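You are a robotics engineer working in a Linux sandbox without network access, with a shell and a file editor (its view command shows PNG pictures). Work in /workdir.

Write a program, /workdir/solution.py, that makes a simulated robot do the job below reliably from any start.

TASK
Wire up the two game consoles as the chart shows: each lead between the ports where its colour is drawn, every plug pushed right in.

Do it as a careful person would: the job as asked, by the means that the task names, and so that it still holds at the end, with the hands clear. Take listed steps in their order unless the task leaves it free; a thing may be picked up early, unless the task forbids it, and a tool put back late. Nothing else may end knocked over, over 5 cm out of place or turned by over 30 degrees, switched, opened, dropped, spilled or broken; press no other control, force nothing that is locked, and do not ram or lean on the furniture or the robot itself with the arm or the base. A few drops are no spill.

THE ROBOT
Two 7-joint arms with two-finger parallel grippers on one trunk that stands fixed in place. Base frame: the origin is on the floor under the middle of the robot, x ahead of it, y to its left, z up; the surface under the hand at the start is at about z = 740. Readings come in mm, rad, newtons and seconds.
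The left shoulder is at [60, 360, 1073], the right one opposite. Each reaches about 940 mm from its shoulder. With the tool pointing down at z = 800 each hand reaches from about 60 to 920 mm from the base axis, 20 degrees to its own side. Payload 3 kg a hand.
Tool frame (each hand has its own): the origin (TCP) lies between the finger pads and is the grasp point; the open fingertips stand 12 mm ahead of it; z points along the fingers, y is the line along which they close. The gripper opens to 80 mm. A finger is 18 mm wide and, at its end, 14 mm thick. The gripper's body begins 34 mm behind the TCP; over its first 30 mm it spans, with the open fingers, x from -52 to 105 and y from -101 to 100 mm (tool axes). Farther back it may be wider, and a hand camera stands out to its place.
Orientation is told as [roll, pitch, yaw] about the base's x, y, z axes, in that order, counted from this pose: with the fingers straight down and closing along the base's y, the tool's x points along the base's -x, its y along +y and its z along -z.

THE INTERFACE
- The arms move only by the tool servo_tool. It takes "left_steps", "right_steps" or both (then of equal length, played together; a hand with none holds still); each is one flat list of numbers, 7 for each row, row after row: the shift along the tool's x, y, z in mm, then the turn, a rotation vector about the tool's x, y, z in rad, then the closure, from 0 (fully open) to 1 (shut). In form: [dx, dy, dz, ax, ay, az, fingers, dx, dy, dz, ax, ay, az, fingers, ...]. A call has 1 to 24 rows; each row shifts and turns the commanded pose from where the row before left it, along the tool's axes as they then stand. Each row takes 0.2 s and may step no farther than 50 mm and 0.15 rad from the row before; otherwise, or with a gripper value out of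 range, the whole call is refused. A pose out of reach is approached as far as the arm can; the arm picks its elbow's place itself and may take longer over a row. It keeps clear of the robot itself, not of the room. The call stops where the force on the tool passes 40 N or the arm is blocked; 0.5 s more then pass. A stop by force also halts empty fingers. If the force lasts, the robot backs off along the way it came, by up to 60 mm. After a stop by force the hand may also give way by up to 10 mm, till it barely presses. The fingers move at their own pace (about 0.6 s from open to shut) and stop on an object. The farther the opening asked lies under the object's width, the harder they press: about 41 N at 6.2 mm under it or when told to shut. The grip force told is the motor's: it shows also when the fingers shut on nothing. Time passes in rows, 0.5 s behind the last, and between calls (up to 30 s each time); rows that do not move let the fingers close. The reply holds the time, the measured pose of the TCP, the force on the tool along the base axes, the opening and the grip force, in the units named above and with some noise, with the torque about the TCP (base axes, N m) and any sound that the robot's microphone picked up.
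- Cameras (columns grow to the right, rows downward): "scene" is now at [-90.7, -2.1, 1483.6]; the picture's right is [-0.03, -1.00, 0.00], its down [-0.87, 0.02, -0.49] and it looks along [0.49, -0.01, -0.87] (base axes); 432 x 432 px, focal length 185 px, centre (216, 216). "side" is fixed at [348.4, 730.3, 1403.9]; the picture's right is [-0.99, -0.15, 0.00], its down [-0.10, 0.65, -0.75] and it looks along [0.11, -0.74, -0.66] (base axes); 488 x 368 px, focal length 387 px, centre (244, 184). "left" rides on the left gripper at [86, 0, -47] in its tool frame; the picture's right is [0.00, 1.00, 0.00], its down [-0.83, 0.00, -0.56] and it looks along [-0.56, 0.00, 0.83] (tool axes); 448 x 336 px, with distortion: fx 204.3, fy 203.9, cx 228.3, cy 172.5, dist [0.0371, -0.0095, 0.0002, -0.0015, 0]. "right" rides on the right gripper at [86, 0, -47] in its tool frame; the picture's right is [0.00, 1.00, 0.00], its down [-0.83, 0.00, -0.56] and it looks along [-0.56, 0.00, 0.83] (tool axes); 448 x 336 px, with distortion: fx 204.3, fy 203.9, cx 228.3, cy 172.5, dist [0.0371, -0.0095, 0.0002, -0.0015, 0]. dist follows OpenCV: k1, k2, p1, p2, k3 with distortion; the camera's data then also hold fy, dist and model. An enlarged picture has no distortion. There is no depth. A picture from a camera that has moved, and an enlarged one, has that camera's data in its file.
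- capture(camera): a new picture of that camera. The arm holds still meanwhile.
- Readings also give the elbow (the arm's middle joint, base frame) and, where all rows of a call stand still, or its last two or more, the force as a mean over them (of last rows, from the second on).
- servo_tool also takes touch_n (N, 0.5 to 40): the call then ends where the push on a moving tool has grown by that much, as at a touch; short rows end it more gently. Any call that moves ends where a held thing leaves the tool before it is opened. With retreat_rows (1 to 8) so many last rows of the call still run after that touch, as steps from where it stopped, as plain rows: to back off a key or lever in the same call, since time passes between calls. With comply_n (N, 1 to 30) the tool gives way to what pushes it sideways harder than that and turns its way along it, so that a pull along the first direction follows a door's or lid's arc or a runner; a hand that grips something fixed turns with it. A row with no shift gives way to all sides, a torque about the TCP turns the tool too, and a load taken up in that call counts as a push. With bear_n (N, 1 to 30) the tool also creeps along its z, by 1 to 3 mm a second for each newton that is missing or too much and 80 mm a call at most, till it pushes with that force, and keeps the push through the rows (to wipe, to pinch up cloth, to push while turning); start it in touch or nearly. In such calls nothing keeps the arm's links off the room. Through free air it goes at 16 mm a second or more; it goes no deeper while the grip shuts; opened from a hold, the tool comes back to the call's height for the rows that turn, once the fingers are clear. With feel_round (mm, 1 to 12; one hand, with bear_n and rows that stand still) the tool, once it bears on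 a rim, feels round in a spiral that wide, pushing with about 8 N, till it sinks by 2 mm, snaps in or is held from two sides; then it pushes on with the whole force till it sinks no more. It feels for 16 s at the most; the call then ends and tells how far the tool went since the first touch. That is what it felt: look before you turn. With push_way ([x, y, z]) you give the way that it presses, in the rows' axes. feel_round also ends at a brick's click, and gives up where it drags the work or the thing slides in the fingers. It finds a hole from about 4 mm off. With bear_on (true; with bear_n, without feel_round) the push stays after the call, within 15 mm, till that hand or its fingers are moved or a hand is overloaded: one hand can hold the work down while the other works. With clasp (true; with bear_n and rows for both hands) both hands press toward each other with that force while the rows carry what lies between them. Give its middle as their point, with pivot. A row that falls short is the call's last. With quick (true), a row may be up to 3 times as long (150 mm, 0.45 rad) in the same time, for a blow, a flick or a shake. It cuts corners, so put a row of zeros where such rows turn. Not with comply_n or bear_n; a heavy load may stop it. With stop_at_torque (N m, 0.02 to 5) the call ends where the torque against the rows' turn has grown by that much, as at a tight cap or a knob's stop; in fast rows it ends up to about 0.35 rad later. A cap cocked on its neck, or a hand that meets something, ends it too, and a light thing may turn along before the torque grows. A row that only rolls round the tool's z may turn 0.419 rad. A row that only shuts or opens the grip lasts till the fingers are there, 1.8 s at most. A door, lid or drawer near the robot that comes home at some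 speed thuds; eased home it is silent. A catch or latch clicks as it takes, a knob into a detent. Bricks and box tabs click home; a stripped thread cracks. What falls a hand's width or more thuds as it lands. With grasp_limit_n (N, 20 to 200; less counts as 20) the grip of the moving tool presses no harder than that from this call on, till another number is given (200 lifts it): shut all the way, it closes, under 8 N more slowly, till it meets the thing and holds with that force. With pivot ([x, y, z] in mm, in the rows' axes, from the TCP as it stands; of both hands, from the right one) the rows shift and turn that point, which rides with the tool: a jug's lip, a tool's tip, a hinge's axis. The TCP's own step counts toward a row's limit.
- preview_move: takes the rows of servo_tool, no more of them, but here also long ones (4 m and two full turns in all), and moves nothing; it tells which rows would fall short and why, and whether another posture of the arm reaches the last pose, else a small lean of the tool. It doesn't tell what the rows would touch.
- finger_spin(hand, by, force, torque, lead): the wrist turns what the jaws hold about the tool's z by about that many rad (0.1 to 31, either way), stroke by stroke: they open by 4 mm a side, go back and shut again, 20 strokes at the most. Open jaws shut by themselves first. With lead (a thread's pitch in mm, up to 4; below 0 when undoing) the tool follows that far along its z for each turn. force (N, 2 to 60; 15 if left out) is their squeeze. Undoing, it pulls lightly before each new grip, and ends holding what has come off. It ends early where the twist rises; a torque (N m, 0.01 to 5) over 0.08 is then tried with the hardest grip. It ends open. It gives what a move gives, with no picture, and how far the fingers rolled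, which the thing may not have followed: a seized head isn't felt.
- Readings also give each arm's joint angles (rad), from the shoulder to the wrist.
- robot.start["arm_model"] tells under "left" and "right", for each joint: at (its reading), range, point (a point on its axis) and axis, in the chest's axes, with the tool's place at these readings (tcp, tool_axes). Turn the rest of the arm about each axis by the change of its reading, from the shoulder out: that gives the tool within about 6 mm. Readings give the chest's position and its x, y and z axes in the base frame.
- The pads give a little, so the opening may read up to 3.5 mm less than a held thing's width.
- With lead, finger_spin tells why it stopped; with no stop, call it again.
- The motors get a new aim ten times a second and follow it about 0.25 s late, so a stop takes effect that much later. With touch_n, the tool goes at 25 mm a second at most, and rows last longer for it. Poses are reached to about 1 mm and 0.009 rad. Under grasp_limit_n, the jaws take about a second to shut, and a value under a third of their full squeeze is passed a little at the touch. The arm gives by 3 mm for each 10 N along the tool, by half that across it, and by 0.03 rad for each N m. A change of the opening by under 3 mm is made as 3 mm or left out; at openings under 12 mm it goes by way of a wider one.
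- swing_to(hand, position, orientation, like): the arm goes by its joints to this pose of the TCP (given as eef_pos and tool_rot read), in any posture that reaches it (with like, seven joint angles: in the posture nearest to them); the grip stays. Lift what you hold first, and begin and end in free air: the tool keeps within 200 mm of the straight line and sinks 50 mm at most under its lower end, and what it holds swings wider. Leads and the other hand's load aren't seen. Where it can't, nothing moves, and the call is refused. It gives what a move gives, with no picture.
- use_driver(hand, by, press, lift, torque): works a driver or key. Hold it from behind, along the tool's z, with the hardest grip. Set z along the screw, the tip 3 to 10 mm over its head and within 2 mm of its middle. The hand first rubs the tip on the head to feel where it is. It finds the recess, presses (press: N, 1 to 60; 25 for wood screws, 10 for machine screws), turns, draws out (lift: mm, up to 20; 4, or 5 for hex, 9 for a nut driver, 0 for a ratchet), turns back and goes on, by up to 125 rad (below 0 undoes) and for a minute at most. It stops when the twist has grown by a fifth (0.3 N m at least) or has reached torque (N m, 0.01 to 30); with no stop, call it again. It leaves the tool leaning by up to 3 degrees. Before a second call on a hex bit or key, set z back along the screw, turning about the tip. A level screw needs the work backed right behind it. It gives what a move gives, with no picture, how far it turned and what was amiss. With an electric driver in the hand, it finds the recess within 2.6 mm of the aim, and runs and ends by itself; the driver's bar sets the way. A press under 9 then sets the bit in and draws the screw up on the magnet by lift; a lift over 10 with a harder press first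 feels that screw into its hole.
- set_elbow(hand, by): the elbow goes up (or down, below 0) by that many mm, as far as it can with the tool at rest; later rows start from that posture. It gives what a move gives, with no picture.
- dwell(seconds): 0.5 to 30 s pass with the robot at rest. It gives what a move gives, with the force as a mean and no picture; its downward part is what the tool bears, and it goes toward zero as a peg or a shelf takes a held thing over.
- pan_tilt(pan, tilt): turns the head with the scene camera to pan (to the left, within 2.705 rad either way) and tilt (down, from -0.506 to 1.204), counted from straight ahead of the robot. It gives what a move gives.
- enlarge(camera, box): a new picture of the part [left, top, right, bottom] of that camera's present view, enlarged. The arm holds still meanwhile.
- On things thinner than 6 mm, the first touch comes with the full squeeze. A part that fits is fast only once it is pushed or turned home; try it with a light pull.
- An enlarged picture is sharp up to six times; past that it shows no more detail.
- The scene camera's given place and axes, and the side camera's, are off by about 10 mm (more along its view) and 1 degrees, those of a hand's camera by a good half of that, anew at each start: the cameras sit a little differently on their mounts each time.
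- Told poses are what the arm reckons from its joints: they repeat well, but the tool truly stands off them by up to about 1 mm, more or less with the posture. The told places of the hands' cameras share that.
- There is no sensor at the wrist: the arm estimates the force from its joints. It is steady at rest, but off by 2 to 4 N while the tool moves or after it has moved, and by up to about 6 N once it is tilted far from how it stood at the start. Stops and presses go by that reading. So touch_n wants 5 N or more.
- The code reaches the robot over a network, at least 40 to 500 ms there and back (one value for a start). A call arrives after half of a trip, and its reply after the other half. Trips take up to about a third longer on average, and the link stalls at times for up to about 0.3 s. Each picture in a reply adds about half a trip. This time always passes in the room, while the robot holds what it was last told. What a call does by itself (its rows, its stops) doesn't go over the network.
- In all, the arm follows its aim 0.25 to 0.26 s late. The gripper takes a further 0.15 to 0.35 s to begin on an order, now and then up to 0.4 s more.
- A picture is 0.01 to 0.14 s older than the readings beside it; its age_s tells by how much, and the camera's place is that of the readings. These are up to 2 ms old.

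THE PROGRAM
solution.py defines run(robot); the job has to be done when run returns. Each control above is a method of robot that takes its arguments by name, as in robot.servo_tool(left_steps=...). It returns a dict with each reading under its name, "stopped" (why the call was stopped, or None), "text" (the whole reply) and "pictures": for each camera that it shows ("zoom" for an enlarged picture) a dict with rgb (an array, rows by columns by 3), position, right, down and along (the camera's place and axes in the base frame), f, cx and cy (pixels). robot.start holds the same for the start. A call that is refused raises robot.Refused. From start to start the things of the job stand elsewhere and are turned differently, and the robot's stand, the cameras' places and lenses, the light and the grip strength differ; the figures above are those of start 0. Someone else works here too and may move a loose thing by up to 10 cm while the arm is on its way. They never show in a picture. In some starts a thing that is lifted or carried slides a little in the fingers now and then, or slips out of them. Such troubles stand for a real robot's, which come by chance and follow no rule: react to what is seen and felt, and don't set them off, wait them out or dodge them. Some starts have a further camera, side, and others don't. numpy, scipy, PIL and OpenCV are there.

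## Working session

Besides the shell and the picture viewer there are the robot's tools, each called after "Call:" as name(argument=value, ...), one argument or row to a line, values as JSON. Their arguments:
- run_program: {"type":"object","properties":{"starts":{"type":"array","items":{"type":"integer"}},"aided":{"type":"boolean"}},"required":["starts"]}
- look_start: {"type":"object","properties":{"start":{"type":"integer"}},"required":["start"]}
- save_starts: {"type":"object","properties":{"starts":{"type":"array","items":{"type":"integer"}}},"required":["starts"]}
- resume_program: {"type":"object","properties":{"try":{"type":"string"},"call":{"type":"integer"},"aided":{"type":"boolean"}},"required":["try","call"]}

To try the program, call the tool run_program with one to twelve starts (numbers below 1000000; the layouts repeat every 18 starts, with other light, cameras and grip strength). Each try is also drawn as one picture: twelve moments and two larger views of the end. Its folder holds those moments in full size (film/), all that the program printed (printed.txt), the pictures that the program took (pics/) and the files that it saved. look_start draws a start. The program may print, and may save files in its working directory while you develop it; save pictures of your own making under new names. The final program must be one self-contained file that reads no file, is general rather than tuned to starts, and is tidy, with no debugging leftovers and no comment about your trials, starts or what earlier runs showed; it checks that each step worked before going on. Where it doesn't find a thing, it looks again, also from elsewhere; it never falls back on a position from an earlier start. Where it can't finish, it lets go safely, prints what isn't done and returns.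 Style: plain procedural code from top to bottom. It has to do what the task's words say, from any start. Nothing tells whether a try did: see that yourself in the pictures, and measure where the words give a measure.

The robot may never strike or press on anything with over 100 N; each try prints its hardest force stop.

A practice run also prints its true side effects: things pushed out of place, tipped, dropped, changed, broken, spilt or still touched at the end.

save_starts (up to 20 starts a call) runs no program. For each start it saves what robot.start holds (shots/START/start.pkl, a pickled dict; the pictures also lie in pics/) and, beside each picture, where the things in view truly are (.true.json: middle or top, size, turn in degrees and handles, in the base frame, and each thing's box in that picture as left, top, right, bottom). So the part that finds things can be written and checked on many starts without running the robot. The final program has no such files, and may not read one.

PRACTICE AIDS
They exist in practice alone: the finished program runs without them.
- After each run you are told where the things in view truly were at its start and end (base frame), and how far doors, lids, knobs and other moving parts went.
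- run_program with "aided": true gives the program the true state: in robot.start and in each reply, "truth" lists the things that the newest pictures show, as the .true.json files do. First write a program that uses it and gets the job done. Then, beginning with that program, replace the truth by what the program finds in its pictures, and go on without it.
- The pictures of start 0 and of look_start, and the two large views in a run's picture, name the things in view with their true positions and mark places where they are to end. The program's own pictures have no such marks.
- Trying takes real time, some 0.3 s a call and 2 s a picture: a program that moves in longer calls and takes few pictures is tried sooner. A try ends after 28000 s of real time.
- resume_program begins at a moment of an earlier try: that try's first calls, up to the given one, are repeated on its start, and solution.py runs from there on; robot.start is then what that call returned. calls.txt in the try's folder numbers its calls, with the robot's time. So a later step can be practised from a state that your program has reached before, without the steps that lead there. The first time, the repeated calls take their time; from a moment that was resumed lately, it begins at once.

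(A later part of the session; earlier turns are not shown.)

```bash
cd /workdir; cat src/a_head.py src/b_geom.py src/c_move.py src/d_pics.py
```

```text
"""Wire the two game consoles as the chart shows.

Lengths are in mm, angles in rad, and poses are 4 x 4 matrices in the base frame.
Plugs, ports and devices share one convention: x is the way a plug goes in, z is up.
A plug's origin is the middle of its shoulder, so a seated plug has its port's pose.
"""
import itertools

import cv2
import numpy as np
from numpy.linalg import inv, norm
from scipy.optimize import least_squares
from scipy.spatial.transform import Rotation

TABLE = 740.0
PORT_HEIGHT = 33.3
UNDERCUT = 2.2  # the shadow under a device begins this far behind its front

# From left to right: name, rough place beside the switch, (depth, width, height), ports.
DEVICES = [
    ("grey console", 390, (170, 150, 68), [("VIDEO", 35), ("LINK", -35)]),
    ("cream console", 217, (170, 150, 68), [("LINK", 35), ("VIDEO", -35)]),
    ("switch", 0, (130, 235, 70), [("IN 1", 87), ("IN 2", 30), ("AUDIO", -30), ("OUT", -87)]),
    ("monitor", -226, (200, 176, 202), [("VIDEO", 28)]),
    ("speaker", -388, (130, 105, 172), [("AUDIO", 0)]),
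]

# Half the width and half the height of a port's opening.
SOCKETS = {"jack": (2.15, 2.15), "link": (6.62, 2.86), "video": (7.57, 2.86)}
# The kind of plug, its body's (length, width, thickness), and its look in neutral light.
LEADS = {
    "green": ("link", (30, 18, 11), (85, 160, 98)),
    "blue": ("video", (30, 21, 12), (70, 113, 200)),
    "white": ("video", (30, 21, 12), None),
    "yellow": ("video", (30, 21, 12), (240, 208, 68)),
    "red": ("jack", (30, 12, 12), (185, 62, 67)),
}
TIPS = {"jack": 12.0, "link": 8.5, "video": 8.5}
# Ways to hold a plug: the hand's tilt, and how far behind the shoulder it grips.
GRIPS = [(0.1, 18.5), (0.2, 19.5), (0.3, 21.0), (0.4, 23.0), (0.5, 27.0), (0.5, 30.0)]
HOVER = 45.0
OVER_CORD = 3.3  # a grip this much higher keeps the fingertips off a cord on the table
HARDEST_PUSH = 31.0
# Where the ten ports are drawn across the chart.
CHART_SLOTS = np.array([0, 0.102, 0.225, 0.33, 0.445, 0.536, 0.625, 0.716, 0.85, 1])

# Joint angles of either arm when it is parked: with the elbow up, and with it tucked in.
ELBOW_UP = [0.0, -0.5, 0.0, 2.6, 0.0, 1.05, 0.0]
ELBOW_IN = [-1.3, -0.95, 1.1, 2.6, 0.8, 1.35, -0.8]
FINGERS_DOWN = np.diag([-1.0, 1.0, -1.0, 1.0])


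class Trouble(Exception):
    """A step did not work out."""


# ---------------------------------------------------------------- geometry

def unit(vectors):
    return vectors / np.maximum(norm(vectors, axis=-1, keepdims=True), 1e-9)


def grid(*axes):
    return np.stack(np.meshgrid(*axes, indexing="ij"), -1).reshape(-1, len(axes)).astype(float)


def span(reach, step):
    return np.arange(-round(reach / step), round(reach / step) + 1) * step


def frame(x=0.0, y=0.0, z=0.0, roll=0.0, pitch=0.0, yaw=0.0):
    pose = np.eye(4)
    pose[:3, :3] = Rotation.from_euler("xyz", [roll, pitch, yaw]).as_matrix()
    pose[:3, 3] = x, y, z
    return pose


def hand_frame(x, y, z, tilt=0.0, yaw=0.0):
    """A tool pose with the fingers down, their tips swung forward by tilt."""
    return frame(x, y, z, pitch=-tilt, yaw=yaw) @ FINGERS_DOWN


def place(pose, points):
    return np.asarray(points, float) @ pose[:3, :3].T + pose[:3, 3]


def heading(pose):
    return np.arctan2(pose[1, 0], pose[0, 0])


def turn_between(start, goal):
    return Rotation.from_matrix(start[:3, :3].T @ goal[:3, :3]).as_rotvec()


def blend(start, goal, share):
    pose = start + share * (goal - start)
    pose[:3, :3] = start[:3, :3] @ Rotation.from_rotvec(share * turn_between(start, goal)).as_matrix()
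    return pose


# ---------------------------------------------------------------- moving

def tool(arm):
    reading, side = arm["reading"], arm["side"]
    return frame(*reading[side + "_eef_pos"], *reading[side + "_tool_rot"]) @ FINGERS_DOWN


def read(arm, name):
    return np.array(arm["reading"][arm["side"] + "_" + name], float)


def rows_between(arm, start, goal, step):
    turn = turn_between(start, goal)
    count = int(max(1, np.ceil(norm(goal[:3, 3] - start[:3, 3]) / step), np.ceil(norm(turn) / 0.12)))
    shift = (goal[:3, 3] - start[:3, 3]) / count
    return [[*(shift @ blend(start, goal, k / count)[:3, :3]), *(turn / count), 1 - arm["opening"] / 80]
            for k in range(count)]


def still_rows(arm, count):
    return [[0, 0, 0, 0, 0, 0, 1 - arm["opening"] / 80]] * count


def servo(arm, rows, **options):
    """Play rows; tell whether they all ran."""
    arm["parked"] = False
    for first in range(0, len(rows), 24):
        steps = [float(value) for value in np.ravel(rows[first:first + 24])]
        arm["reading"] = arm["robot"].servo_tool(**{arm["side"] + "_steps": steps}, **options)
        if arm["reading"]["stopped"]:
            return False
    return True


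def move(arm, *goals, step=40):
    """Go through the goals in straight lines, and check that the last is reached."""
    for goals in (goals, goals[-1:]):
        poses = [tool(arm), *goals]
        rows = [row for start, goal in zip(poses, goals) for row in rows_between(arm, start, goal, step)]
        if not servo(arm, rows + still_rows(arm, 1)):
            raise Trouble(f"the {arm['side']} hand was stopped: {arm['reading']['stopped']}")
        off = max(norm(tool(arm)[:3, 3] - goals[-1][:3, 3]), 100 * norm(turn_between(tool(arm), goals[-1])))
        if off < 3.5:
            return
        note("off", off, read(arm, "joint angles"))
        if off > 20:
            break
    raise Trouble(f"the {arm['side']} hand did not get where it was sent")


def feel_way(arm, goal, step, force):
    """Go toward a pose till something is touched; give the way that is left."""
    servo(arm, rows_between(arm, tool(arm), goal, step) + still_rows(arm, 1), touch_n=force)
    return norm(goal[:3, 3] - tool(arm)[:3, 3])


def set_opening(arm, opening):
    arm["opening"] = opening
    servo(arm, still_rows(arm, 3))


def twisted(arm):
    """Whether the elbow has gone far to one side."""
    joints = abs(read(arm, "joint angles"))
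    return joints[2] > 0.9 or joints[4] > 1.5


def swing_to_rest(arm, posture):
    arm["reading"] = arm["robot"].swing_to(hand=arm["side"], position=arm["rest"][:3, 3].tolist(),
                                           orientation=[0, 0, 0], like=posture)
    arm["parked"] = not twisted(arm)


def park(arm):
    """Bring the hand upright, up and to its own side, with the elbow up."""
    if arm["parked"]:
        return
    for inward, elbow in ((0, 0), (0, 200), (0.4, 0), (0, -100)):
        x, y, z = tool(arm)[:3, 3]
        try:
            if elbow:
                arm["reading"] = arm["robot"].set_elbow(hand=arm["side"], by=elbow)
            upright = hand_frame(x - 60 * max(tool(arm)[0, 2], 0), y * (1 - inward), max(z, 830))
            move(arm, upright, frame(z=max(1000 - upright[2, 3], 0)) @ upright, arm["rest"])
        except (Trouble, arm["robot"].Refused) as trouble:
            print(f"While parking: {trouble}.")
        if tool(arm)[2, 3] > 940:
            break
    else:
        raise Trouble(f"the {arm['side']} hand cannot be lifted")
    if twisted(arm) or norm(tool(arm) - arm["rest"]) > 6:
        swing_to_rest(arm, ELBOW_UP)
    arm["parked"] = True


def make_room(arm, pose):
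    """Tuck the elbow in before a steep tilt near the shoulder, which the wrist cannot take otherwise."""
    wrist = place(pose, [0, 0, -207])
    if pose[0, 2] > 0.33 and norm(wrist - [60, 0.9 * arm["rest"][1, 3], 1073]) < 470:
        park(arm)
        swing_to_rest(arm, ELBOW_IN)


def in_reach(arm, *goals):
    poses = [tool(arm), *goals]
    rows = [[*(inv(start) @ goal)[:3, 3], *turn_between(start, goal), 0] for start, goal in zip(poses, goals)]
    reply = arm["robot"].preview_move(**{arm["side"] + "_steps": [float(value) for value in np.ravel(rows)]})
    return "fall short" not in reply["text"]


# ---------------------------------------------------------------- pictures

def project(view, points):
    local = place(inv(view["pose"]), points)
    return local[..., :2] / np.maximum(local[..., 2:], 1.0) * view["f"] + view["centre"]


def sample(image, pixels):
    flat = np.asarray(pixels, np.float32).reshape(-1, 2)
    padded = np.vstack([flat, np.zeros((-len(flat) % 1024, 2), np.float32)]).reshape(-1, 1024, 2)
    values = cv2.remap(image, padded, None, cv2.INTER_LINEAR, borderMode=cv2.BORDER_REPLICATE)
    return values.reshape(-1, *image.shape[2:])[:len(flat)].reshape(pixels.shape[:-1] + image.shape[2:])


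def in_view(view, pixels):
    return ((pixels > 2) & (pixels < np.array(view["rgb"].shape[1::-1]) - 3)).all(-1)


def make_view(picture, pose=None):
    """A picture with its colour cast taken out, and its camera."""
    if pose is None:
        pose = np.eye(4)
        pose[:3] = np.transpose([picture[key] for key in ("right", "down", "along", "position")])
    rgb = picture["rgb"].astype(np.float32) + 1
    tint = rgb / rgb.mean(2, keepdims=True)
    plain = (np.ptp(tint, axis=2) < 0.3) & (rgb.mean(2) > 40)
    if plain.any():
        rgb /= np.median(tint[plain], axis=0)
    return {"pose": pose, "f": picture["f"], "centre": np.array([picture["cx"], picture["cy"]]) - 0.5,
            "rgb": rgb, "light": np.log(rgb.mean(2) + 10)}


def enlarge(robot, camera, view, points):
    """An undistorted picture that just holds the points, or the whole view without any."""
    size = np.array(view["rgb"].shape[1::-1], float)
    middle, half = size / 2, size / 2
    if points is not None:
        pixels = project(view, points)
        half = size / 2 * np.clip((np.ptp(pixels, axis=0) / size).max() * 1.08, 1 / 6, 1)
        middle = np.clip((pixels.min(0) + pixels.max(0)) / 2, half, size - half)
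    box = [float(value) for value in (*(middle - half), *(middle + half))]
    return robot.enlarge(camera=camera, box=box)["pictures"]["zoom"]


def look(arm, points=None):
    pose = tool(arm) @ arm["mount"]
    return make_view(enlarge(arm["robot"], arm["side"], dict(arm["lens"], pose=pose), points), pose)


def outward_normals(view, points, along, outward):
    """Pixels of points on an edge, and the edge's normals in the picture."""
    pixels = project(view, points)
    normals = unit(project(view, points + 0.1 * along) - pixels)[:, ::-1] * [1, -1]
    sides = ((project(view, points + 0.1 * outward) - pixels) * normals).sum(1, keepdims=True)
    return pixels, normals * np.sign(sides)


def change_of(inner, outer):
    """The rise from one set of samples to another, or for colour samples how far they differ."""
    return norm(outer - inner, axis=-1) if inner.ndim == 3 else outer - inner


def find_edges(image, pixels, normals, reach):
    """Where the image rises most steeply along each normal, and by how much."""
    steps = span(max(reach, 1.5) + 1.5, 0.5)
    line = pixels[:, None] + steps[:, None] * normals[:, None]
    beside = (normals[:, ::-1] * [1, -1])[:, None]
    profile = np.mean([sample(image, line + k * beside) for k in (-1, 0, 1)], axis=0)
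    rise = change_of(profile[:, :-4], profile[:, 4:])
    best = rise[:, 1:-1].argmax(1) + 1
    before, peak, after = (rise[np.arange(len(best)), best + k] for k in (-1, 0, 1))
    fine = np.clip(0.5 * (before - after) / np.minimum(before - 2 * peak + after, -1e-6), -1, 1)
    return pixels + (steps[2:-2][best] + 0.5 * fine)[:, None] * normals, peak


def edge_errors(view, points, edges, normals):
    return ((project(view, points) - edges) * normals).sum(1)


def seen_from(view, pose):
    return dict(view, pose=inv(pose) @ view["pose"])


def contrasts(view, image, pose, outline, changes, gap):
    """For each small change of a pose, how much the image rises across each outline point."""
    points, _, outward = outline
    turns = Rotation.from_euler("xyz", changes[:, 3:]).as_matrix()
    inner, outer = (sample(image, project(seen_from(view, pose), (points + k * outward) @ turns.transpose(0, 2, 1)
                                          + changes[:, None, :3])) for k in (-gap, gap))
    return change_of(inner, outer)


def fit_outline(view, image, pose, start, outline_at, slack, reaches, least_rise):
    """Change a pose, beginning with the change start, so that its outline lies on edges.

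    slack is the likely error of each of the pose's six values. Gives the fitted pose
    and the share of the outline that the picture bears out.
    """
    scale = view["f"] / norm(pose[:3, 3] - view["pose"][:3, 3])
    grain = max(0.12 * scale, 0.4)
    slack = np.array(slack, float)
    change = np.array(start, float)
    for reach in reaches:
        points, along, outward = outline_at(pose @ frame(*change))
        pixels, normals = outward_normals(seen_from(view, pose @ frame(*change)), points, along, outward)
        edges, rise = find_edges(image, pixels, normals, reach * scale)
        good = in_view(view, pixels) & (rise > least_rise)

        def errors(change):
            return edge_errors(seen_from(view, pose @ frame(*change)), points, edges, normals) / grain

        for _ in range(4):
            error = errors(change)
            slopes = np.transpose([errors(change + 0.01 * step) - error for step in np.diag(slack)]) / 0.01
            weighted = slopes.T * (good * 8 / len(points) / (1 + (error * grain / (0.4 * reach * scale)) ** 2))
            pull = weighted @ error + change / np.maximum(slack, 1e-9)
            change -= slack * np.linalg.solve(weighted @ slopes + np.eye(6), pull * (slack > 0))
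    return pose @ frame(*change), np.mean(good & (abs(errors(change)) < 2.5))


def colour_share(rgb, colour):
    """How much of a lead's colour each pixel has, from 0 to 1."""
    wanted = np.array(LEADS[colour][2], np.float32)
    wanted = wanted / wanted.mean() - 1
    mean = rgb.mean(-1, keepdims=True)
    tint = (rgb - mean) / (mean + 8)
    along = tint @ wanted / (wanted @ wanted)
    across = norm(tint - along[..., None] * wanted, axis=-1) / norm(wanted)
    return np.clip((along - 2 * across) / 0.5, 0, 1)
```

```bash
cd /workdir; cat src/e_calib.py src/f_dev.py src/g_plug.py
```

```text
# ---------------------------------------------------------------- hand cameras

def pad_borders(opening):
    """Points, directions and outward sides of the borders between dark pads and light fingers."""
    borders = []
    for side in (1, -1):
        borders += [[(9, side * (opening / 2 + 9.4), z), (0, 0, 1), (0, side, 0)] for z in np.linspace(-3, 9, 14)]
        borders += [[(x, side * (opening / 2 + 8.0), -4.8), (1, 0, 0), (0, side, 0)] for x in np.linspace(-7, 7.5, 14)]
    return np.array(borders, float).transpose(1, 0, 2)


def finger_view(arm, mount, points):
    view = make_view(enlarge(arm["robot"], arm["side"], dict(arm["lens"], pose=mount), points), mount)
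    return view, pad_borders(float(read(arm, "gripper_width")))


def calibrate(arm):
    """Find how the camera really sits on the hand from what it sees of the fingers."""
    told = arm["mount"]
    set_opening(arm, 80)
    view, (points, _, outward) = finger_view(arm, told, None)
    shifts = grid(span(16, 1), span(16, 1), span(34, 2))
    shifted = points[::2] - (shifts @ told[:3, :3].T)[:, None]
    light, dark = (sample(view["light"], project(view, shifted + k * outward[::2])) for k in (1.5, -1.5))
    contrast = np.minimum(light - dark, 1).reshape(len(shifts), 4, -1).mean(2)
    change = np.r_[shifts[(contrast.min(1) + contrast.mean(1)).argmax()], 0, 0, 0]

    around = grid([-12, 12], [-12, 12], [-8, 14])
    shots = [finger_view(arm, told @ frame(*change), around + [0, y, 0]) for y in (47, -47)]
    set_opening(arm, 20)
    shots.append(finger_view(arm, told @ frame(*change), around * [1, 2.3, 1]))
    set_opening(arm, 80)

    for reach in (3, 1.5, 0.6, 0.3):
        seen = []
        for view, (points, along, outward) in shots:
            view["pose"] = told @ frame(*change)
            pixels, normals = outward_normals(view, points, along, outward)
            edges, rise = find_edges(view["rgb"].mean(2), pixels, normals, reach * view["f"] / 100)
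            good = in_view(view, pixels) & (rise > 8)
            seen.append((view, points[good], edges[good], normals[good]))

        def errors(change):
            mount = told @ frame(*change)
            return np.concatenate([edge_errors(dict(view, pose=mount), *rest) for view, *rest in seen]
                                  + [10 * change[3:]])

        fit = least_squares(errors, change, loss="soft_l1", f_scale=0.5, x_scale=[1, 1, 1, 0.01, 0.01, 0.01])
        change = fit.x
    note("calib", arm["side"], change * [1, 1, 1, 100, 100, 100], len(fit.fun), np.median(abs(fit.fun)))
    if len(fit.fun) < 80 or np.median(abs(fit.fun)) > 1.0:
        raise Trouble(f"the {arm['side']} camera does not show the fingers clearly")
    arm["mount"] = told @ frame(*change)


def new_arm(robot, side):
    arm = {"robot": robot, "side": side, "reading": robot.start, "opening": 80.0, "held": None, "parked": False,
           "rest": hand_frame(430, 400 if side == "left" else -400, 1060),
           "lens": make_view(robot.start["pictures"][side])}
    arm["mount"] = inv(tool(arm)) @ arm["lens"]["pose"]
    return arm


# ---------------------------------------------------------------- devices and chart

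def find_switch(view):
    """The foot of the switch: a long dark front right behind bare table."""
    xs, ys = np.arange(380, 900, 2.0), np.arange(-360, 300, 2.0)
    light = sample(view["light"], project(view, grid(xs, ys, [TABLE]))).reshape(len(xs), len(ys))
    pattern = np.zeros((21, 125), np.float32)
    pattern[:10], pattern[11:] = 1 / 1250, -1 / 1250
    score = cv2.matchTemplate(light, pattern, cv2.TM_CCORR)
    row, column = np.unravel_index(score.argmax(), score.shape)
    note("switch", xs[row + 10], ys[column + 62], score.max())
    if score.max() < 0.5:
        raise Trouble("the video switch was not found")
    return xs[row + 10], ys[column + 62]


def lay_out(x, y):
    """The devices at their rough places beside the switch, and all their ports from left to right."""
    devices, ports = [], []
    for name, offset, size, sockets in DEVICES:
        device = {"name": name, "size": np.array(size, float), "pose": frame(x, y + offset, TABLE), "ports": []}
        for label, beside in sockets:
            device["ports"].append({"name": f"{name} {label}", "device": device, "beside": beside,
                                    "kind": {"AUDIO": "jack", "LINK": "link"}.get(label, "video"),
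                                    "plugged": False, "home": False, "pressed": 0, "false spots": []})
        devices.append(device)
        ports += device["ports"]
    return devices, ports


def port_pose(port):
    return port["device"]["pose"] @ frame(0, port["beside"], PORT_HEIGHT)


def socket_outline(kind):
    wide, high = SOCKETS[kind]
    if kind == "jack":
        angles = np.linspace(0, 2 * np.pi, 24, endpoint=False)
        outward = np.c_[0 * angles, np.cos(angles), np.sin(angles)]
        points = wide * outward
    else:
        points = np.vstack([grid([0], np.linspace(-0.8, 0.8, 8) * wide, [-high, high]),
                            grid([0], [-wide, wide], np.linspace(-0.55, 0.55, 6) * high)])
        outward = np.sign(points) * (abs(points) == [1, wide, high])
    return points, np.cross([1, 0, 0], outward), outward


def find_front(view, device):
    """Put a device's front on the dark line along its foot."""
    changes = grid(span(45, 1), [0], [0], [0], [0], span(0.4, 0.01))
    plugs = [port["beside"] for port in device["ports"] if port["plugged"]]
    points = grid([0], np.linspace(-1, 1, 60) * (0.42 if plugs else 0.3) * device["size"][1], [0])
    eye = place(inv(device["pose"]), view["pose"][:3, 3])
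    for beside in plugs:
        points = points[abs(points[:, 1] + (eye[1] - points[:, 1]) * PORT_HEIGHT / eye[2] - beside) > 13]
    outline = points, 0 * points + [0, 1, 0], 0 * points + [-1, 0, 0]
    score = np.clip(contrasts(view, view["light"], device["pose"], outline, changes, 1.2), 0, 0.5).mean(1)
    pose, share = fit_outline(view, view["light"], device["pose"], changes[score.argmax()], lambda _: outline,
                              [30, 0, 0, 0, 0, 0.3], (1.5, 1), 0.1)
    pose = pose @ frame(-UNDERCUT)
    note("front", device["name"], pose[:2, 3], heading(pose), score.max(), share)
    if score.max() < 0.2 or share < 0.5:
        raise Trouble(f"the front of the {device['name']} was not found")
    return pose


def find_ports(view, front, ports, reach, least_score):
    """Shift a device's front till the outlines of its empty ports lie on dark holes in light rims."""
    changes = grid([0], span(reach, 0.5), span(4.8, 0.4), [0], [0], [0])
    score = 0
    for port in ports:
        points, along, outward = socket_outline(port["kind"])
        rise = contrasts(view, view["light"], front @ frame(0, port["beside"], PORT_HEIGHT),
                         (points - 0.4 * outward, along, outward), changes, 0.8)
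        score += np.clip(rise, -0.3, 0.3).mean(1) / len(ports)
    _, beside, above = changes[score.argmax(), :3]
    rival = score[abs(changes[:, 1] - beside) > 12].max(initial=0)
    note("ports", ports[0]["name"], beside, above, score.max(), rival)
    if score.max() < max(least_score, 1.15 * rival):
        raise Trouble(f"the {ports[0]['name']} port was not found")
    sight = place(inv(front), view["pose"][:3, 3]) - [0, beside, PORT_HEIGHT]
    return front @ frame(*(np.array([0, beside, above]) - sight * above / sight[2]))


def fit_port(view, port):
    """A port's pose, from close by."""
    pose, outline = port_pose(port), socket_outline(port["kind"])
    changes = grid([0], span(5, 0.25), span(4, 0.25), [0], [0], [0])
    score = np.clip(contrasts(view, view["light"], pose, outline, changes, 0.35), -0.3, 0.5).mean(1)
    pose, share = fit_outline(view, view["light"], pose, changes[score.argmax()], lambda _: outline,
                              [0, 3, 3, 0, 0, 0], (0.4, 0.3), 0.08)
    note("port", port["name"], (inv(port_pose(port)) @ pose)[:3, 3], pose[:3, 3], score.max(), share)
    if share < 0.6:
        raise Trouble(f"the {port['name']} port is not where it was")
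    return pose


def read_chart(view, x, y):
    """The colours drawn at the ten ports, from left to right."""
    ys, zs = np.arange(y + 560, y - 260, -1.0), np.arange(1150, 850, -1.0)
    pixels = project(view, grid([x + 300], ys, zs))
    rgb = (sample(view["rgb"], pixels) * in_view(view, pixels)[:, None]).reshape(len(ys), len(zs), 3)
    legs = []
    for colour in (colour for colour in LEADS if colour != "white"):
        mask = (colour_share(rgb, colour) > 0.6).astype(np.uint8)
        mask = cv2.morphologyEx(mask, cv2.MORPH_OPEN, np.ones((5, 18), np.uint8))
        count, labels, stats, _ = cv2.connectedComponentsWithStats(mask)
        if count < 3:
            raise Trouble(f"the chart's {colour} lead was not made out")
        for label in 1 + np.argsort(-stats[1:, cv2.CC_STAT_AREA])[:2]:
            across, down = np.nonzero(labels == label)
            legs.append((across[down < down.min() + 20].mean(), colour))
    legs.sort()
    places = [across for across, _ in legs]
    misfit, slots = min((np.polyfit(CHART_SLOTS[list(slots)], places, 2, full=True)[1][0], slots)
                        for slots in itertools.combinations(range(10), 8))
    colours = ["white"] * 10
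    for slot, (_, colour) in zip(slots, legs):
        colours[slot] = colour
    note("chart", colours, misfit)
    if misfit > 60:
        raise Trouble("the chart was not made out")
    return colours


# ---------------------------------------------------------------- plugs

def plug_body(colour):
    """Points on a plug's body whose hull is its shape."""
    kind, size, _ = LEADS[colour]
    length, width, thickness = np.array(size) - 0.2
    angles = np.linspace(0, 2 * np.pi, 48, endpoint=False)
    if kind == "jack":
        return np.vstack([np.c_[0 * angles + x, width / 2 * np.cos(angles), width / 2 * np.sin(angles)]
                          for x in (-0.3, 0.3 - length)])
    radius = 2.0
    ball = radius * unit(grid(*[np.arange(-2.5, 3)] * 3))
    ball = np.vstack([ball, radius * unit(grid(*[[-1, 0, 1]] * 3))])
    corners = grid([-radius, radius - length], [radius - width / 2, width / 2 - radius],
                   [radius - thickness / 2, thickness / 2 - radius])
    return (corners[:, None] + ball).reshape(-1, 3)


def plug_outline(view, colour, pose, hand=None):
    """The outline of a plug's body as the camera sees it, less what its cord and a hand's pads hide."""
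    body, local = plug_body(colour), seen_from(view, pose)
    length = LEADS[colour][1][0]
    pixels = project(local, body).astype(np.float32)
    hull = cv2.convexHull(pixels, returnPoints=False).ravel()
    hull = np.r_[hull, hull[0]]
    way = np.r_[0, np.cumsum(norm(np.diff(pixels[hull], axis=0), axis=1))]
    marks = (np.arange(100) + 0.5) * way[-1] / 100
    points = np.transpose([np.interp(marks, way, body[hull, axis]) for axis in range(3)])
    along = unit(np.diff(body[hull], axis=0)[np.searchsorted(way, marks) - 1])
    outward = unit(np.cross(along, points - local["pose"][:3, 3]))
    outward *= np.sign(((points - [-length / 2, 0, 0]) * outward).sum(1, keepdims=True))
    shown = (points[:, 0] > 4 - length) | (abs(points[:, 1]) > 4.2) | (points[:, 2] > 3)
    if hand is not None:
        x, y, z = place(inv(hand) @ pose, points).T
        shown &= (abs(x) > 9.7) | (z > 12.7) | (abs(y) < LEADS[colour][1][1] / 2 - 1)
    return points[shown], along[shown], outward[shown]


def plug_contrast(view, colour):
    """An image that rises from a plug of this colour to what is round it."""
    rgb = view["rgb"]
    if colour == "white":
        return 1.5 * np.log(rgb + 10)
    wanted = np.array(LEADS[colour][2], np.float32)
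    strength = rgb @ unit(wanted - wanted.mean())
    return -strength / max(np.percentile(strength, 99), 20).astype(np.float32)


def fit_plug(view, colour, pose, changes, slack, hand=None):
    """Search round a guessed pose for a plug, fit it, and tell how well its outline is borne out."""
    image = plug_contrast(view, colour)
    outline = plug_outline(view, colour, pose, hand)
    score = np.clip(contrasts(view, image, pose, outline, changes, 0.7), 0, 0.2).mean(1)
    score -= 0.008 * norm(changes / np.maximum(slack, 1e-9), axis=1)
    return fit_outline(view, image, pose, changes[score.argmax()],
                       lambda pose: plug_outline(view, colour, pose, hand), slack, (1.2, 0.7, 0.4), 0.04)


def fit_held(view, colour, hand, held):
    """A plug's pose in the fingers, where it may have slid, and how well it is borne out."""
    near = grid(span(4, 1), span(0.5, 0.5), span(3, 0.5), [0], span(0.12, 0.06), [0])
    far = grid(span(15, 1), [0], span(6, 0.75), [0], span(0.32, 0.08), [0])
    slack = [2, 0.7, 2, 0, 0.05, 0.02]
    plug, share = fit_plug(view, colour, hand @ held, near, slack, hand)
    slid, _ = fit_plug(view, colour, hand @ held, far, [4, 0.7, 3, 0, 0.1, 0.02], hand)
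    slid, slid_share = fit_plug(view, colour, slid, near, slack, hand)
    return (inv(hand) @ slid, slid_share) if slid_share > share + 0.06 else (inv(hand) @ plug, share)


def table_map(view, pose, xs, ys):
    """What a view shows of a grid in a level plane, and which of its points it shows."""
    pixels = project(view, place(pose, grid(xs, ys, [0]))).reshape(len(xs), len(ys), 2)
    return sample(view["rgb"], pixels), in_view(view, pixels)


def clutter(rgb):
    """Where plugs or cords lie in a map of the table with one point to the millimetre."""
    rgb = cv2.blur(rgb, (2, 2))
    level = rgb.min(2)
    white = level > 1.09 * cv2.morphologyEx(level, cv2.MORPH_OPEN, np.ones((9, 9), np.uint8))
    return white | np.any([colour_share(rgb, colour) > 0.5 for colour in LEADS if colour != "white"], axis=0)


def cords_beside(view, plug, colour):
    """Points of the cords that lie beside a plug."""
    xs, ys = np.arange(-52.0, 8), span(40, 1)
    level = frame(*plug[:2, 3], TABLE + 3, yaw=heading(plug))
    rgb, shown = table_map(view, level, xs, ys)
    found = clutter(rgb) & shown & (abs(ys) > LEADS[colour][1][1] / 2 + 2.5)
    return place(level, grid(xs, ys, [0])[found.ravel()])


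def free_spot(view, port, devices):
    """A pose on the table before a port where a plug can be laid down and taken again."""
    xs, ys = np.arange(-230.0, 0), span(130, 1)
    level = port_pose(port) @ frame(z=3 - PORT_HEIGHT)
    rgb, shown = table_map(view, level, xs, ys)
    points = grid(xs, ys, [0])
    taken = clutter(rgb) | ~shown | (distances(place(level, points), devices) < 15).reshape(shown.shape)
    crowding = cv2.blur(taken.astype(np.float32), (71, 65)).ravel()
    x, y, _ = points[(crowding + norm(points - [-80, 0, 0], axis=1) / 2500).argmin()]
    return level @ frame(x + 18, y, LEADS[port["colour"]][1][2] / 2 - 3)


def loose_plugs(view, colour, devices):
    """Rough poses of the plugs of one colour that lie before the devices, the clearest first."""
    _, (length, width, thickness), _ = LEADS[colour]
    front = max(device["pose"][0, 3] for device in devices)
    xs, ys = np.arange(front - 400, front + 40), view["pose"][1, 3] + span(350, 1)
    level = frame(z=TABLE + 0.7 * thickness)
    rgb, shown = table_map(view, level, xs, ys)
    if colour == "white":
        grey = np.clip(rgb.min(2) * 0.8, 0, 255).astype(np.uint8)
        share = np.clip((grey / (cv2.medianBlur(grey, 51) + 1.0) - 1.01) / 0.07, 0, 1)
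    else:
        share = colour_share(rgb, colour)
    points = place(level, grid(xs, ys, [0]))
    free = (distances(points, devices) > 3) & (points[:, 0] < front)
    share = (share * shown * free.reshape(share.shape)).astype(np.float32)

    yaws, scores = span(np.pi, np.pi / 24)[1:], []
    for yaw in yaws:
        x, y, _ = place(frame(yaw=-yaw), grid(span(36, 1), span(36, 1), [0])).T
        body = (abs(x) < length / 2 - 1) & (abs(y) < width / 2 - 1)
        cord = (x < -length / 2 - 3) & (x > -length / 2 - 18) & (abs(y) < 2.5)
        around = ((abs(x) < length / 2 + 11) & (abs(y) < width / 2 + 7)
                  & ((abs(y) > width / 2 + 2) | (x > length / 2 + 4) | (x < -length / 2 - 4) & (abs(y) > 6)))
        pattern = 0.8 * body / body.sum() + 0.2 * cord / cord.sum() - around / around.sum()
        scores.append(cv2.filter2D(share, -1, pattern.reshape(73, 73).astype(np.float32)))
    best, turn = np.max(scores, axis=0), np.argmax(scores, axis=0)

    eye = view["pose"][:3, 3]
    for port in (port for device in devices for port in device["ports"] if port["plugged"]):
        middle = place(port_pose(port), [-length / 2, 0, 0])
        x, y, _ = eye + (middle - eye) * (level[2, 3] - eye[2]) / (middle[2] - eye[2])
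        if port["colour"] == colour:
            cv2.circle(best, (round(y - ys[0]), round(x - xs[0])), 14, 0, -1)
    plugs = []
    while best.max() > 0.55 and len(plugs) < 4:
        row, column = np.unravel_index(best.argmax(), best.shape)
        pose = frame(xs[row], ys[column], TABLE + thickness / 2, yaw=yaws[turn[row, column]]) @ frame(length / 2)
        plugs.append({"pose": pose, "score": float(best.max())})
        note("loose", colour, pose[:2, 3], heading(pose), best.max())
        for x, y, _ in place(pose, [[-length / 2, 0, 0], [-length - 8, 0, 0]]):
            cv2.circle(best, (round(y - ys[0]), round(x - xs[0])), 17, 0, -1)
    return plugs
```

```bash
cd /workdir; cat src/h_plan.py src/i_work.py
```

```text
# ---------------------------------------------------------------- keeping clear

def distances(points, devices):
    """How far each point is outside the nearest device."""
    gaps = [(abs(place(inv(device["pose"]), points) - device["size"] * [0.5, 0, 0.5]) - device["size"] / 2).max(-1)
            for device in devices]
    return np.min(gaps, axis=0)


def hand_shape(opening):
    """Points on the fingers, the hand with its fittings and the wrist, in the tool frame."""
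    parts = [grid([-9, 9], [-opening / 2 - thick, opening / 2 + thick], [z]) for z, thick in ((12, 14), (-10, 20), (-34, 26))]
    for z in np.linspace(-34, -100, 7):
        half = np.interp(z, [-100, -68, -34], [31, 26, 15.5])
        parts.append(grid([-half, half], np.linspace(-101, 101, 21), [z]))
    parts.append(grid([-51.5, -35, 80, 105], [-21, 0, 21], np.linspace(-44.5, -100, 6)))
    radius, angle, z = grid([60, 100, 145], np.linspace(0, 2 * np.pi, 32), [-155, -215]).T
    return np.vstack(parts + [np.c_[radius * np.cos(angle), radius * np.sin(angle), z]])


def clearance(poses, opening, devices):
    shape = hand_shape(opening)
    return distances(np.vstack([place(pose, shape) for pose in poses]), devices).min()


def travel(arm, goal, devices, step=40):
    """Move to a pose, if need be by way of the open table before the devices."""
    start = tool(arm)
    wanted = min(10, clearance([start, goal], arm["opening"], devices)) - 1
    front = min(device["pose"][0, 3] for device in devices)
    for limit in (np.inf, front - 55, front - 85, front - 120):
        path = [frame(min(0, limit - pose[0, 3])) @ pose for pose in (start, goal)] + [goal]
        passed = [blend(a, b, share) for a, b in zip([start] + path, path) for share in np.linspace(0, 1, 16)]
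        if clearance(passed, arm["opening"], devices) >= wanted:
            return move(arm, *(path if limit < np.inf else [goal]), step=step)
    raise Trouble(f"the {arm['side']} hand has no clear way")


def grip_pose(plug, colour, tilt, back, twist=0.0, lift=0.0):
    """The tool pose that takes a plug with the fingertips just above what it lies on, or higher by lift."""
    x, y, z = place(plug, [-back, 0, 0])
    z += 12 * np.cos(tilt) + 9 * np.sin(tilt) + 1.6 + lift - LEADS[colour][1][2] / 2
    return hand_frame(x, y, z, tilt, heading(plug) + twist)


def room_lacking(held, port, devices):
    """How much room the hand lacks to push a plug home, even if the device slides back; and the roll for that.

    A round plug may be rolled where no other plugs are beside it.
    """
    opening = LEADS[port["colour"]][1][1] + 10
    slide = max(device["pose"][0, 3] for device in devices) - port["device"]["pose"][0, 3] + 2
    others = [device for device in devices if device is not port["device"]]
    options = []
    for roll in span(0.45, 0.15) if port["kind"] == "jack" and len(port["device"]["ports"]) == 1 else [0.0]:
        seated = port_pose(port) @ frame(roll=roll) @ inv(held)
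        options.append((max(0, 2 - clearance([seated], opening, [port["device"]]),
                            3 - clearance([seated, frame(slide) @ seated], opening, others)), roll))
    return min(options, key=lambda option: option[0] + abs(option[1]))


def lands_on_cord(pose, opening, cords):
    """Whether the fingertips would come down on a cord."""
    x, y, _ = (cords - place(pose, [0, 0, 12])).T
    along, across, _ = place(frame(yaw=-heading(pose @ FINGERS_DOWN)), np.c_[x, y, 0 * x]).T
    return np.sum((abs(along) < 11) & (abs(across) < opening / 2 + 13)) > 12


def plan_grips(plug, port, devices, cords):
    """Grips that keep clear of the devices, best first. One that doesn't suit the port serves to shift the plug."""
    colour, grips = port["colour"], []
    lacks = [room_lacking(inv(grip_pose(np.eye(4), colour, *grip)), port, devices)[0] for grip in GRIPS]
    for (tilt, back), lack in zip(GRIPS, lacks):
        for twist, lift in grid(span(0.48, 0.12), [0, OVER_CORD]):
            pose = grip_pose(plug, colour, tilt, back, twist, lift)
            opening = LEADS[colour][1][1] / np.cos(twist) + 18 * abs(np.tan(twist)) + 11
            shallow = lift > 0 and tilt > (0.15 if port["kind"] == "jack" else 0.35)
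            if shallow or clearance([pose, frame(z=HOVER) @ pose], opening, devices) < 4:
                continue
            suits = lack <= min(lacks) + 1
            cost = 2 * (not suits) + 3 * (lift == 0 and lands_on_cord(pose, opening, cords))
            grips.append({"pose": pose, "held": inv(grip_pose(np.eye(4), colour, tilt, back, lift=lift)),
                          "opening": opening, "tilt": tilt, "suits": suits,
                          "cost": cost + tilt + back / 100 + lift / 10 + 1.5 * abs(twist)})
    return sorted(grips, key=lambda grip: grip["cost"])


# ---------------------------------------------------------------- the steps of the job

def go_to_look(arm, pose, devices):
    """Bring the empty hand to a pose, if need be by way of its resting place."""
    if twisted(arm):
        park(arm)
    try:
        travel(arm, pose, devices)
    except Trouble:
        park(arm)
        travel(arm, pose, devices)


def front_view(arm, device, devices, number):
    """One of three views of a device's front."""
    x, y = device["pose"][:2, 3]
    half = device["size"][1] / 2 + 15
    back, beside, height = ((115, 0, 160), (135, 30, 130), (110, -30, 140))[number]
    go_to_look(arm, hand_frame(x - back, y + beside, TABLE + height, 0.15), devices)
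    return look(arm, grid([x - 45, x + 35], [y - half, y + half], [TABLE, TABLE + 45]))


def survey(arm, device, devices):
    """Look at a device's front and bring its pose up to date; give the view."""
    empty = [port for port in device["ports"] if not port["plugged"]]
    for number in range(3):
        view = front_view(arm, device, devices, number)
        reach = 14 if number == 0 and len(empty) < len(device["ports"]) else 45
        try:
            front = find_front(view, device)
            device["pose"] = find_ports(view, front, empty, reach, 0.15) if empty else front
            return view
        except Trouble as trouble:
            print(f"Looking again: {trouble}.")
    raise Trouble(f"the {device['name']} was not made out")


def shows_empty(view, port):
    try:
        find_ports(view, port["device"]["pose"], [port], 14, 0.26)
        return True
    except Trouble:
        return False


def inspect(arm, view, port, devices):
    """Bring what is known of a port into line with what is seen; give the pose of the plug in it, if any."""
    if not port["plugged"]:
        return None
    changes = grid(np.arange(-12, 6.0), span(14, 1), [0], [0], [0], span(0.08, 0.08))
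    for number in range(3):
        if number:
            view = front_view(arm, port["device"], devices, number)
        plug, share = fit_plug(view, port["colour"], port_pose(port), changes, [6, 8, 0, 0, 0, 0.05])
        note("in port", port["name"], (inv(port_pose(port)) @ plug)[:3, 3], share)
        if share < 0.8 and shows_empty(view, port):
            port["plugged"] = port["home"] = False
            return None
        if share > 0.55:
            gap = -(inv(port_pose(port)) @ plug)[0, 3]
            port["home"] = gap < 7 if port["home"] else gap < 2 and port["pressed"] > 1
            return plug
    raise Trouble(f"the {port['name']} port was not made out")


def choose_plug(arm, port, devices):
    """Look over the table; give the rough pose of the loose plug that belongs to a port, and a free spot."""
    x, y = port_pose(port)[:2, 3]
    to_mate = port_pose(port["mate"])[1, 3] - y
    doubtful = None
    for back, beside in ((130, 0), (150, 0.4 * to_mate), (190, 0), (150, 0.8 * to_mate)):
        go_to_look(arm, hand_frame(x - back, y + beside, TABLE + 210, -0.25), devices)
        view = look(arm)
        plugs = loose_plugs(view, port["colour"], devices)
        for plug in plugs:
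            plug["score"] -= 0.3 * sum(norm(plug["pose"][:2, 3] - spot) < 8 for spot in port["false spots"])
        if not plugs:
            continue
        plugs.sort(key=lambda plug: -plug["score"])
        if plugs[0]["score"] > 0.8:
            ends = [plug for plug in plugs[:1 if port["mate"]["plugged"] else 2] if plug["score"] > 0.8]
            return min((plug["pose"] for plug in ends), key=lambda pose: pose[1, 3] * to_mate), view
        if doubtful is None or plugs[0]["score"] > doubtful[0]["score"]:
            doubtful = plugs[0], view
    if doubtful is None:
        raise Trouble(f"no loose {port['colour']} plug was found")
    return doubtful[0]["pose"], doubtful[1]


def first_in_reach(arm, grips):
    for grip in grips[:60]:
        if in_reach(arm, frame(z=HOVER) @ grip["pose"], grip["pose"]):
            return grip
    raise Trouble("the plug lies where it cannot be taken")


def check_hold(arm, colour):
    if abs(read(arm, "gripper_width") - LEADS[colour][1][1] + 0.8) > 1.8:
        raise Trouble(f"the fingers do not hold the {colour} plug")


def pick_up(arm, port, devices):
    """Take the plug for a port off the table; tell whether the grip suits the port."""
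    colour = port["colour"]
    rough, view = choose_plug(arm, port, devices)
    arm["spot"] = free_spot(view, port, devices)
    grips = plan_grips(rough, port, devices, np.zeros((0, 3)))
    if grips:
        make_room(arm, grips[0]["pose"])
    grip = first_in_reach(arm, grips)
    arm["opening"] = grip["opening"]
    travel(arm, frame(z=HOVER) @ grip["pose"], devices)

    view = look(arm, place(rough, grid([-46, 12], [-36, 36], [-6, 6])))
    changes = grid(span(8, 1), span(7, 1), [0], [0], [0], span(0.2, 0.05))
    plug, share = fit_plug(view, colour, rough, changes, [5, 5, 0, 0, 0, 0.15])
    note("hover", colour, plug[:2, 3], heading(plug), (inv(rough) @ plug)[:2, 3], share, "spot", arm["spot"][:2, 3])
    if share < 0.55:
        port["false spots"].append(rough[:2, 3])
        raise Trouble(f"the {colour} plug is not where it seemed to be")
    grip = first_in_reach(arm, plan_grips(plug, port, devices, cords_beside(view, plug, colour)))
    note("grip", grip["tilt"], grip["cost"], grip["opening"], grip["held"][:3, 3], grip["suits"])

    arm["opening"] = grip["opening"]
    move(arm, frame(z=HOVER) @ grip["pose"], frame(z=18) @ grip["pose"], step=15)
    feel_way(arm, grip["pose"], 2, 8)
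    short = tool(arm)[2, 3] - grip["pose"][2, 3]
    if short > 4.5:
        raise Trouble(f"something is in the fingers' way at the {colour} plug")
    set_opening(arm, 0)
    note("closed", read(arm, "gripper_width"), read(arm, "grip_force"), short, read(arm, "force"))
    check_hold(arm, colour)
    arm["held"] = inv(frame(z=short) @ grip["pose"]) @ grip["pose"] @ grip["held"]
    move(arm, frame(z=HOVER) @ tool(arm), step=12)
    return grip["suits"]


def release(arm):
    """Open the fingers and draw them back along themselves till they are above all plugs."""
    if arm["opening"] == 0:
        set_opening(arm, max(read(arm, "gripper_width") + 11, 23))
    arm["held"] = None
    pose = tool(arm)
    rise = TABLE + PORT_HEIGHT + 45 - pose[2, 3]
    if rise > 0:
        move(arm, pose @ frame(z=rise / pose[2, 2]), step=15)


def let_go(arm, devices):
    """Lay what the fingers hold on a free spot, or else straight down, and lift the empty hand."""
    if arm["held"] is not None and read(arm, "gripper_width") > 7:
        try:
            travel(arm, frame(z=HOVER - 10) @ arm["spot"] @ inv(arm["held"]), devices, step=20)
        except Trouble as trouble:
            print(f"Laying the plug down where it is: {trouble}.")
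        tips = place(tool(arm), grid([-9, 9], [-10, 10], [12]))[:, 2].min()
        feel_way(arm, frame(z=TABLE + 2 - tips) @ tool(arm), 3, 6)
    release(arm)


def sight(arm, port, devices):
    """Bring the plug just before its port and measure both; give the pose in which the plug is home."""
    colour, planned = port["colour"], arm["held"]
    lack, roll = room_lacking(planned, port, devices)
    low = 12 if tool(arm)[0, 2] > 0.25 else 4
    before = port_pose(port) @ frame(roll=roll) @ frame(-28, 0, -low) @ inv(planned)
    travel(arm, frame(z=low + 18) @ before, devices, step=20)
    move(arm, before, step=10)
    check_hold(arm, colour)
    body = place(tool(arm) @ planned, grid([-38, 4], [-14, 14], [-9, 9]))
    view = look(arm, np.vstack([body, place(port_pose(port), grid([0], [-13, 13], [-7, 8]))]))
    held, share = fit_held(view, colour, tool(arm), planned)
    slide = (inv(planned) @ held)[:3, 3]
    note("held", colour, slide, turn_between(planned, held) * 100, share, "lack", lack, "roll", roll)
    if share < 0.6:
        raise Trouble(f"the {colour} plug was not made out in the fingers")
    arm["held"] = held
    if (norm(slide) > 6 or norm(turn_between(planned, held)) > 0.15
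            or room_lacking(held, port, devices)[0] > lack + 2.5):
        raise Trouble(f"the {colour} plug has slid in the fingers")
    return fit_port(view, port) @ frame(roll=roll)


def line_up(arm, home, tip):
    """Close in on the port, taking out what the arm falls short sideways, till the tip is about to enter."""
    way = home[:3, 0]
    move(arm, home @ frame(-tip - 9) @ inv(arm["held"]), step=5)
    rest = read(arm, "force")
    for gap in (6.5, 4.5, 3, 1.5):
        goal = home @ frame(-tip - gap) @ inv(arm["held"])
        ahead = frame(*(way * ((goal - tool(arm))[:3, 3] @ way))) @ tool(arm)
        move(arm, blend(ahead, goal, 0.6), step=5)
        if (rest - read(arm, "force")) @ way > 8:
            raise Trouble("the plug met something before its port")
    note("lined", (inv(home) @ tool(arm) @ arm["held"])[:3, 3], read(arm, "force"), read(arm, "joint angles"))


def push(arm, way, stride):
    """Push in short strides till the plug snaps in or goes no farther, and ease off; tell whether it snapped."""
    rest, start, sent = read(arm, "force"), tool(arm)[:3, 3], 0.0
    while True:
        ran = servo(arm, rows_between(arm, tool(arm), frame(*(stride * way)) @ tool(arm), 0.75) + still_rows(arm, 2))
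        sent, stride = sent + stride, 1.5
        gone, force = (tool(arm)[:3, 3] - start) @ way, (rest - read(arm, "force")) @ way
        snapped = "snap" in arm["reading"]["text"]
        note("  push", tool(arm)[:3, 3] - start, force, read(arm, "force") - rest)
        if snapped or not ran or force > HARDEST_PUSH or sent > 60:
            break
    if ran and force > 4:
        ease = frame(*(-(0.7 if snapped else 1.0) * np.clip(sent - gone, 1, 0.4 * force) * way))
        servo(arm, rows_between(arm, tool(arm), ease @ tool(arm), 1) + still_rows(arm, 1))
    note("  eased", tool(arm)[:3, 3] - start, read(arm, "force") - rest)
    return snapped


def insert(arm, port, devices):
    """Fetch a port's plug and push it in."""
    colour, tip = port["colour"], TIPS[port["kind"]]
    if not pick_up(arm, port, devices):
        raise Trouble(f"the {colour} plug has to be laid down and taken anew")
    home = sight(arm, port, devices)
    line_up(arm, home, tip)
    way = home[:3, 0]
    port["plugged"] = True
    port["home"] = push(arm, way, 4.5)
    if not port["home"] and feel_way(arm, frame(*(-(tip + 8) * way)) @ tool(arm), 1.5, 10) < 8:
        port["plugged"] = False
        raise Trouble(f"the {colour} plug did not go into the {port['name']} port")
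    release(arm)


def press_in(arm, port, plug, devices):
    """Take a plug that is part way in its port, farther back if room is short, and push it home."""
    colour = port["colour"]
    holds = [inv(grip_pose(np.eye(4), colour, tilt, back + 3, lift=-5)) for tilt, back in GRIPS + [(0.5, 33)]]
    held = min(holds, key=lambda held: room_lacking(held, port, devices)[0])
    pose = plug @ frame(roll=room_lacking(held, port, devices)[1]) @ inv(held)
    arm["opening"] = LEADS[colour][1][1] + 12
    make_room(arm, pose)
    travel(arm, pose @ frame(z=-HOVER), devices)
    if feel_way(arm, pose, 3, 8) > 4:
        raise Trouble(f"something is in the fingers' way at the {port['name']} port")
    set_opening(arm, 0)
    check_hold(arm, colour)
    port["home"] = push(arm, port_pose(port)[:3, 0], 1.5)
    port["pressed"] += 1
    release(arm)


def connect(arm, port, devices):
    """One attempt to get the right plug home in a port, and a look at the outcome."""
    was_plugged = port["plugged"]
    plug = inspect(arm, survey(arm, port["device"], devices), port, devices)
    if port["home"]:
        return
    if plug is not None:
        press_in(arm, port, plug, devices)
    else:
        if was_plugged:
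            survey(arm, port["device"], devices)
        insert(arm, port, devices)
    inspect(arm, survey(arm, port["device"], devices), port, devices)
    if not port["home"]:
        raise Trouble(f"the plug in the {port['name']} port is not home")
```

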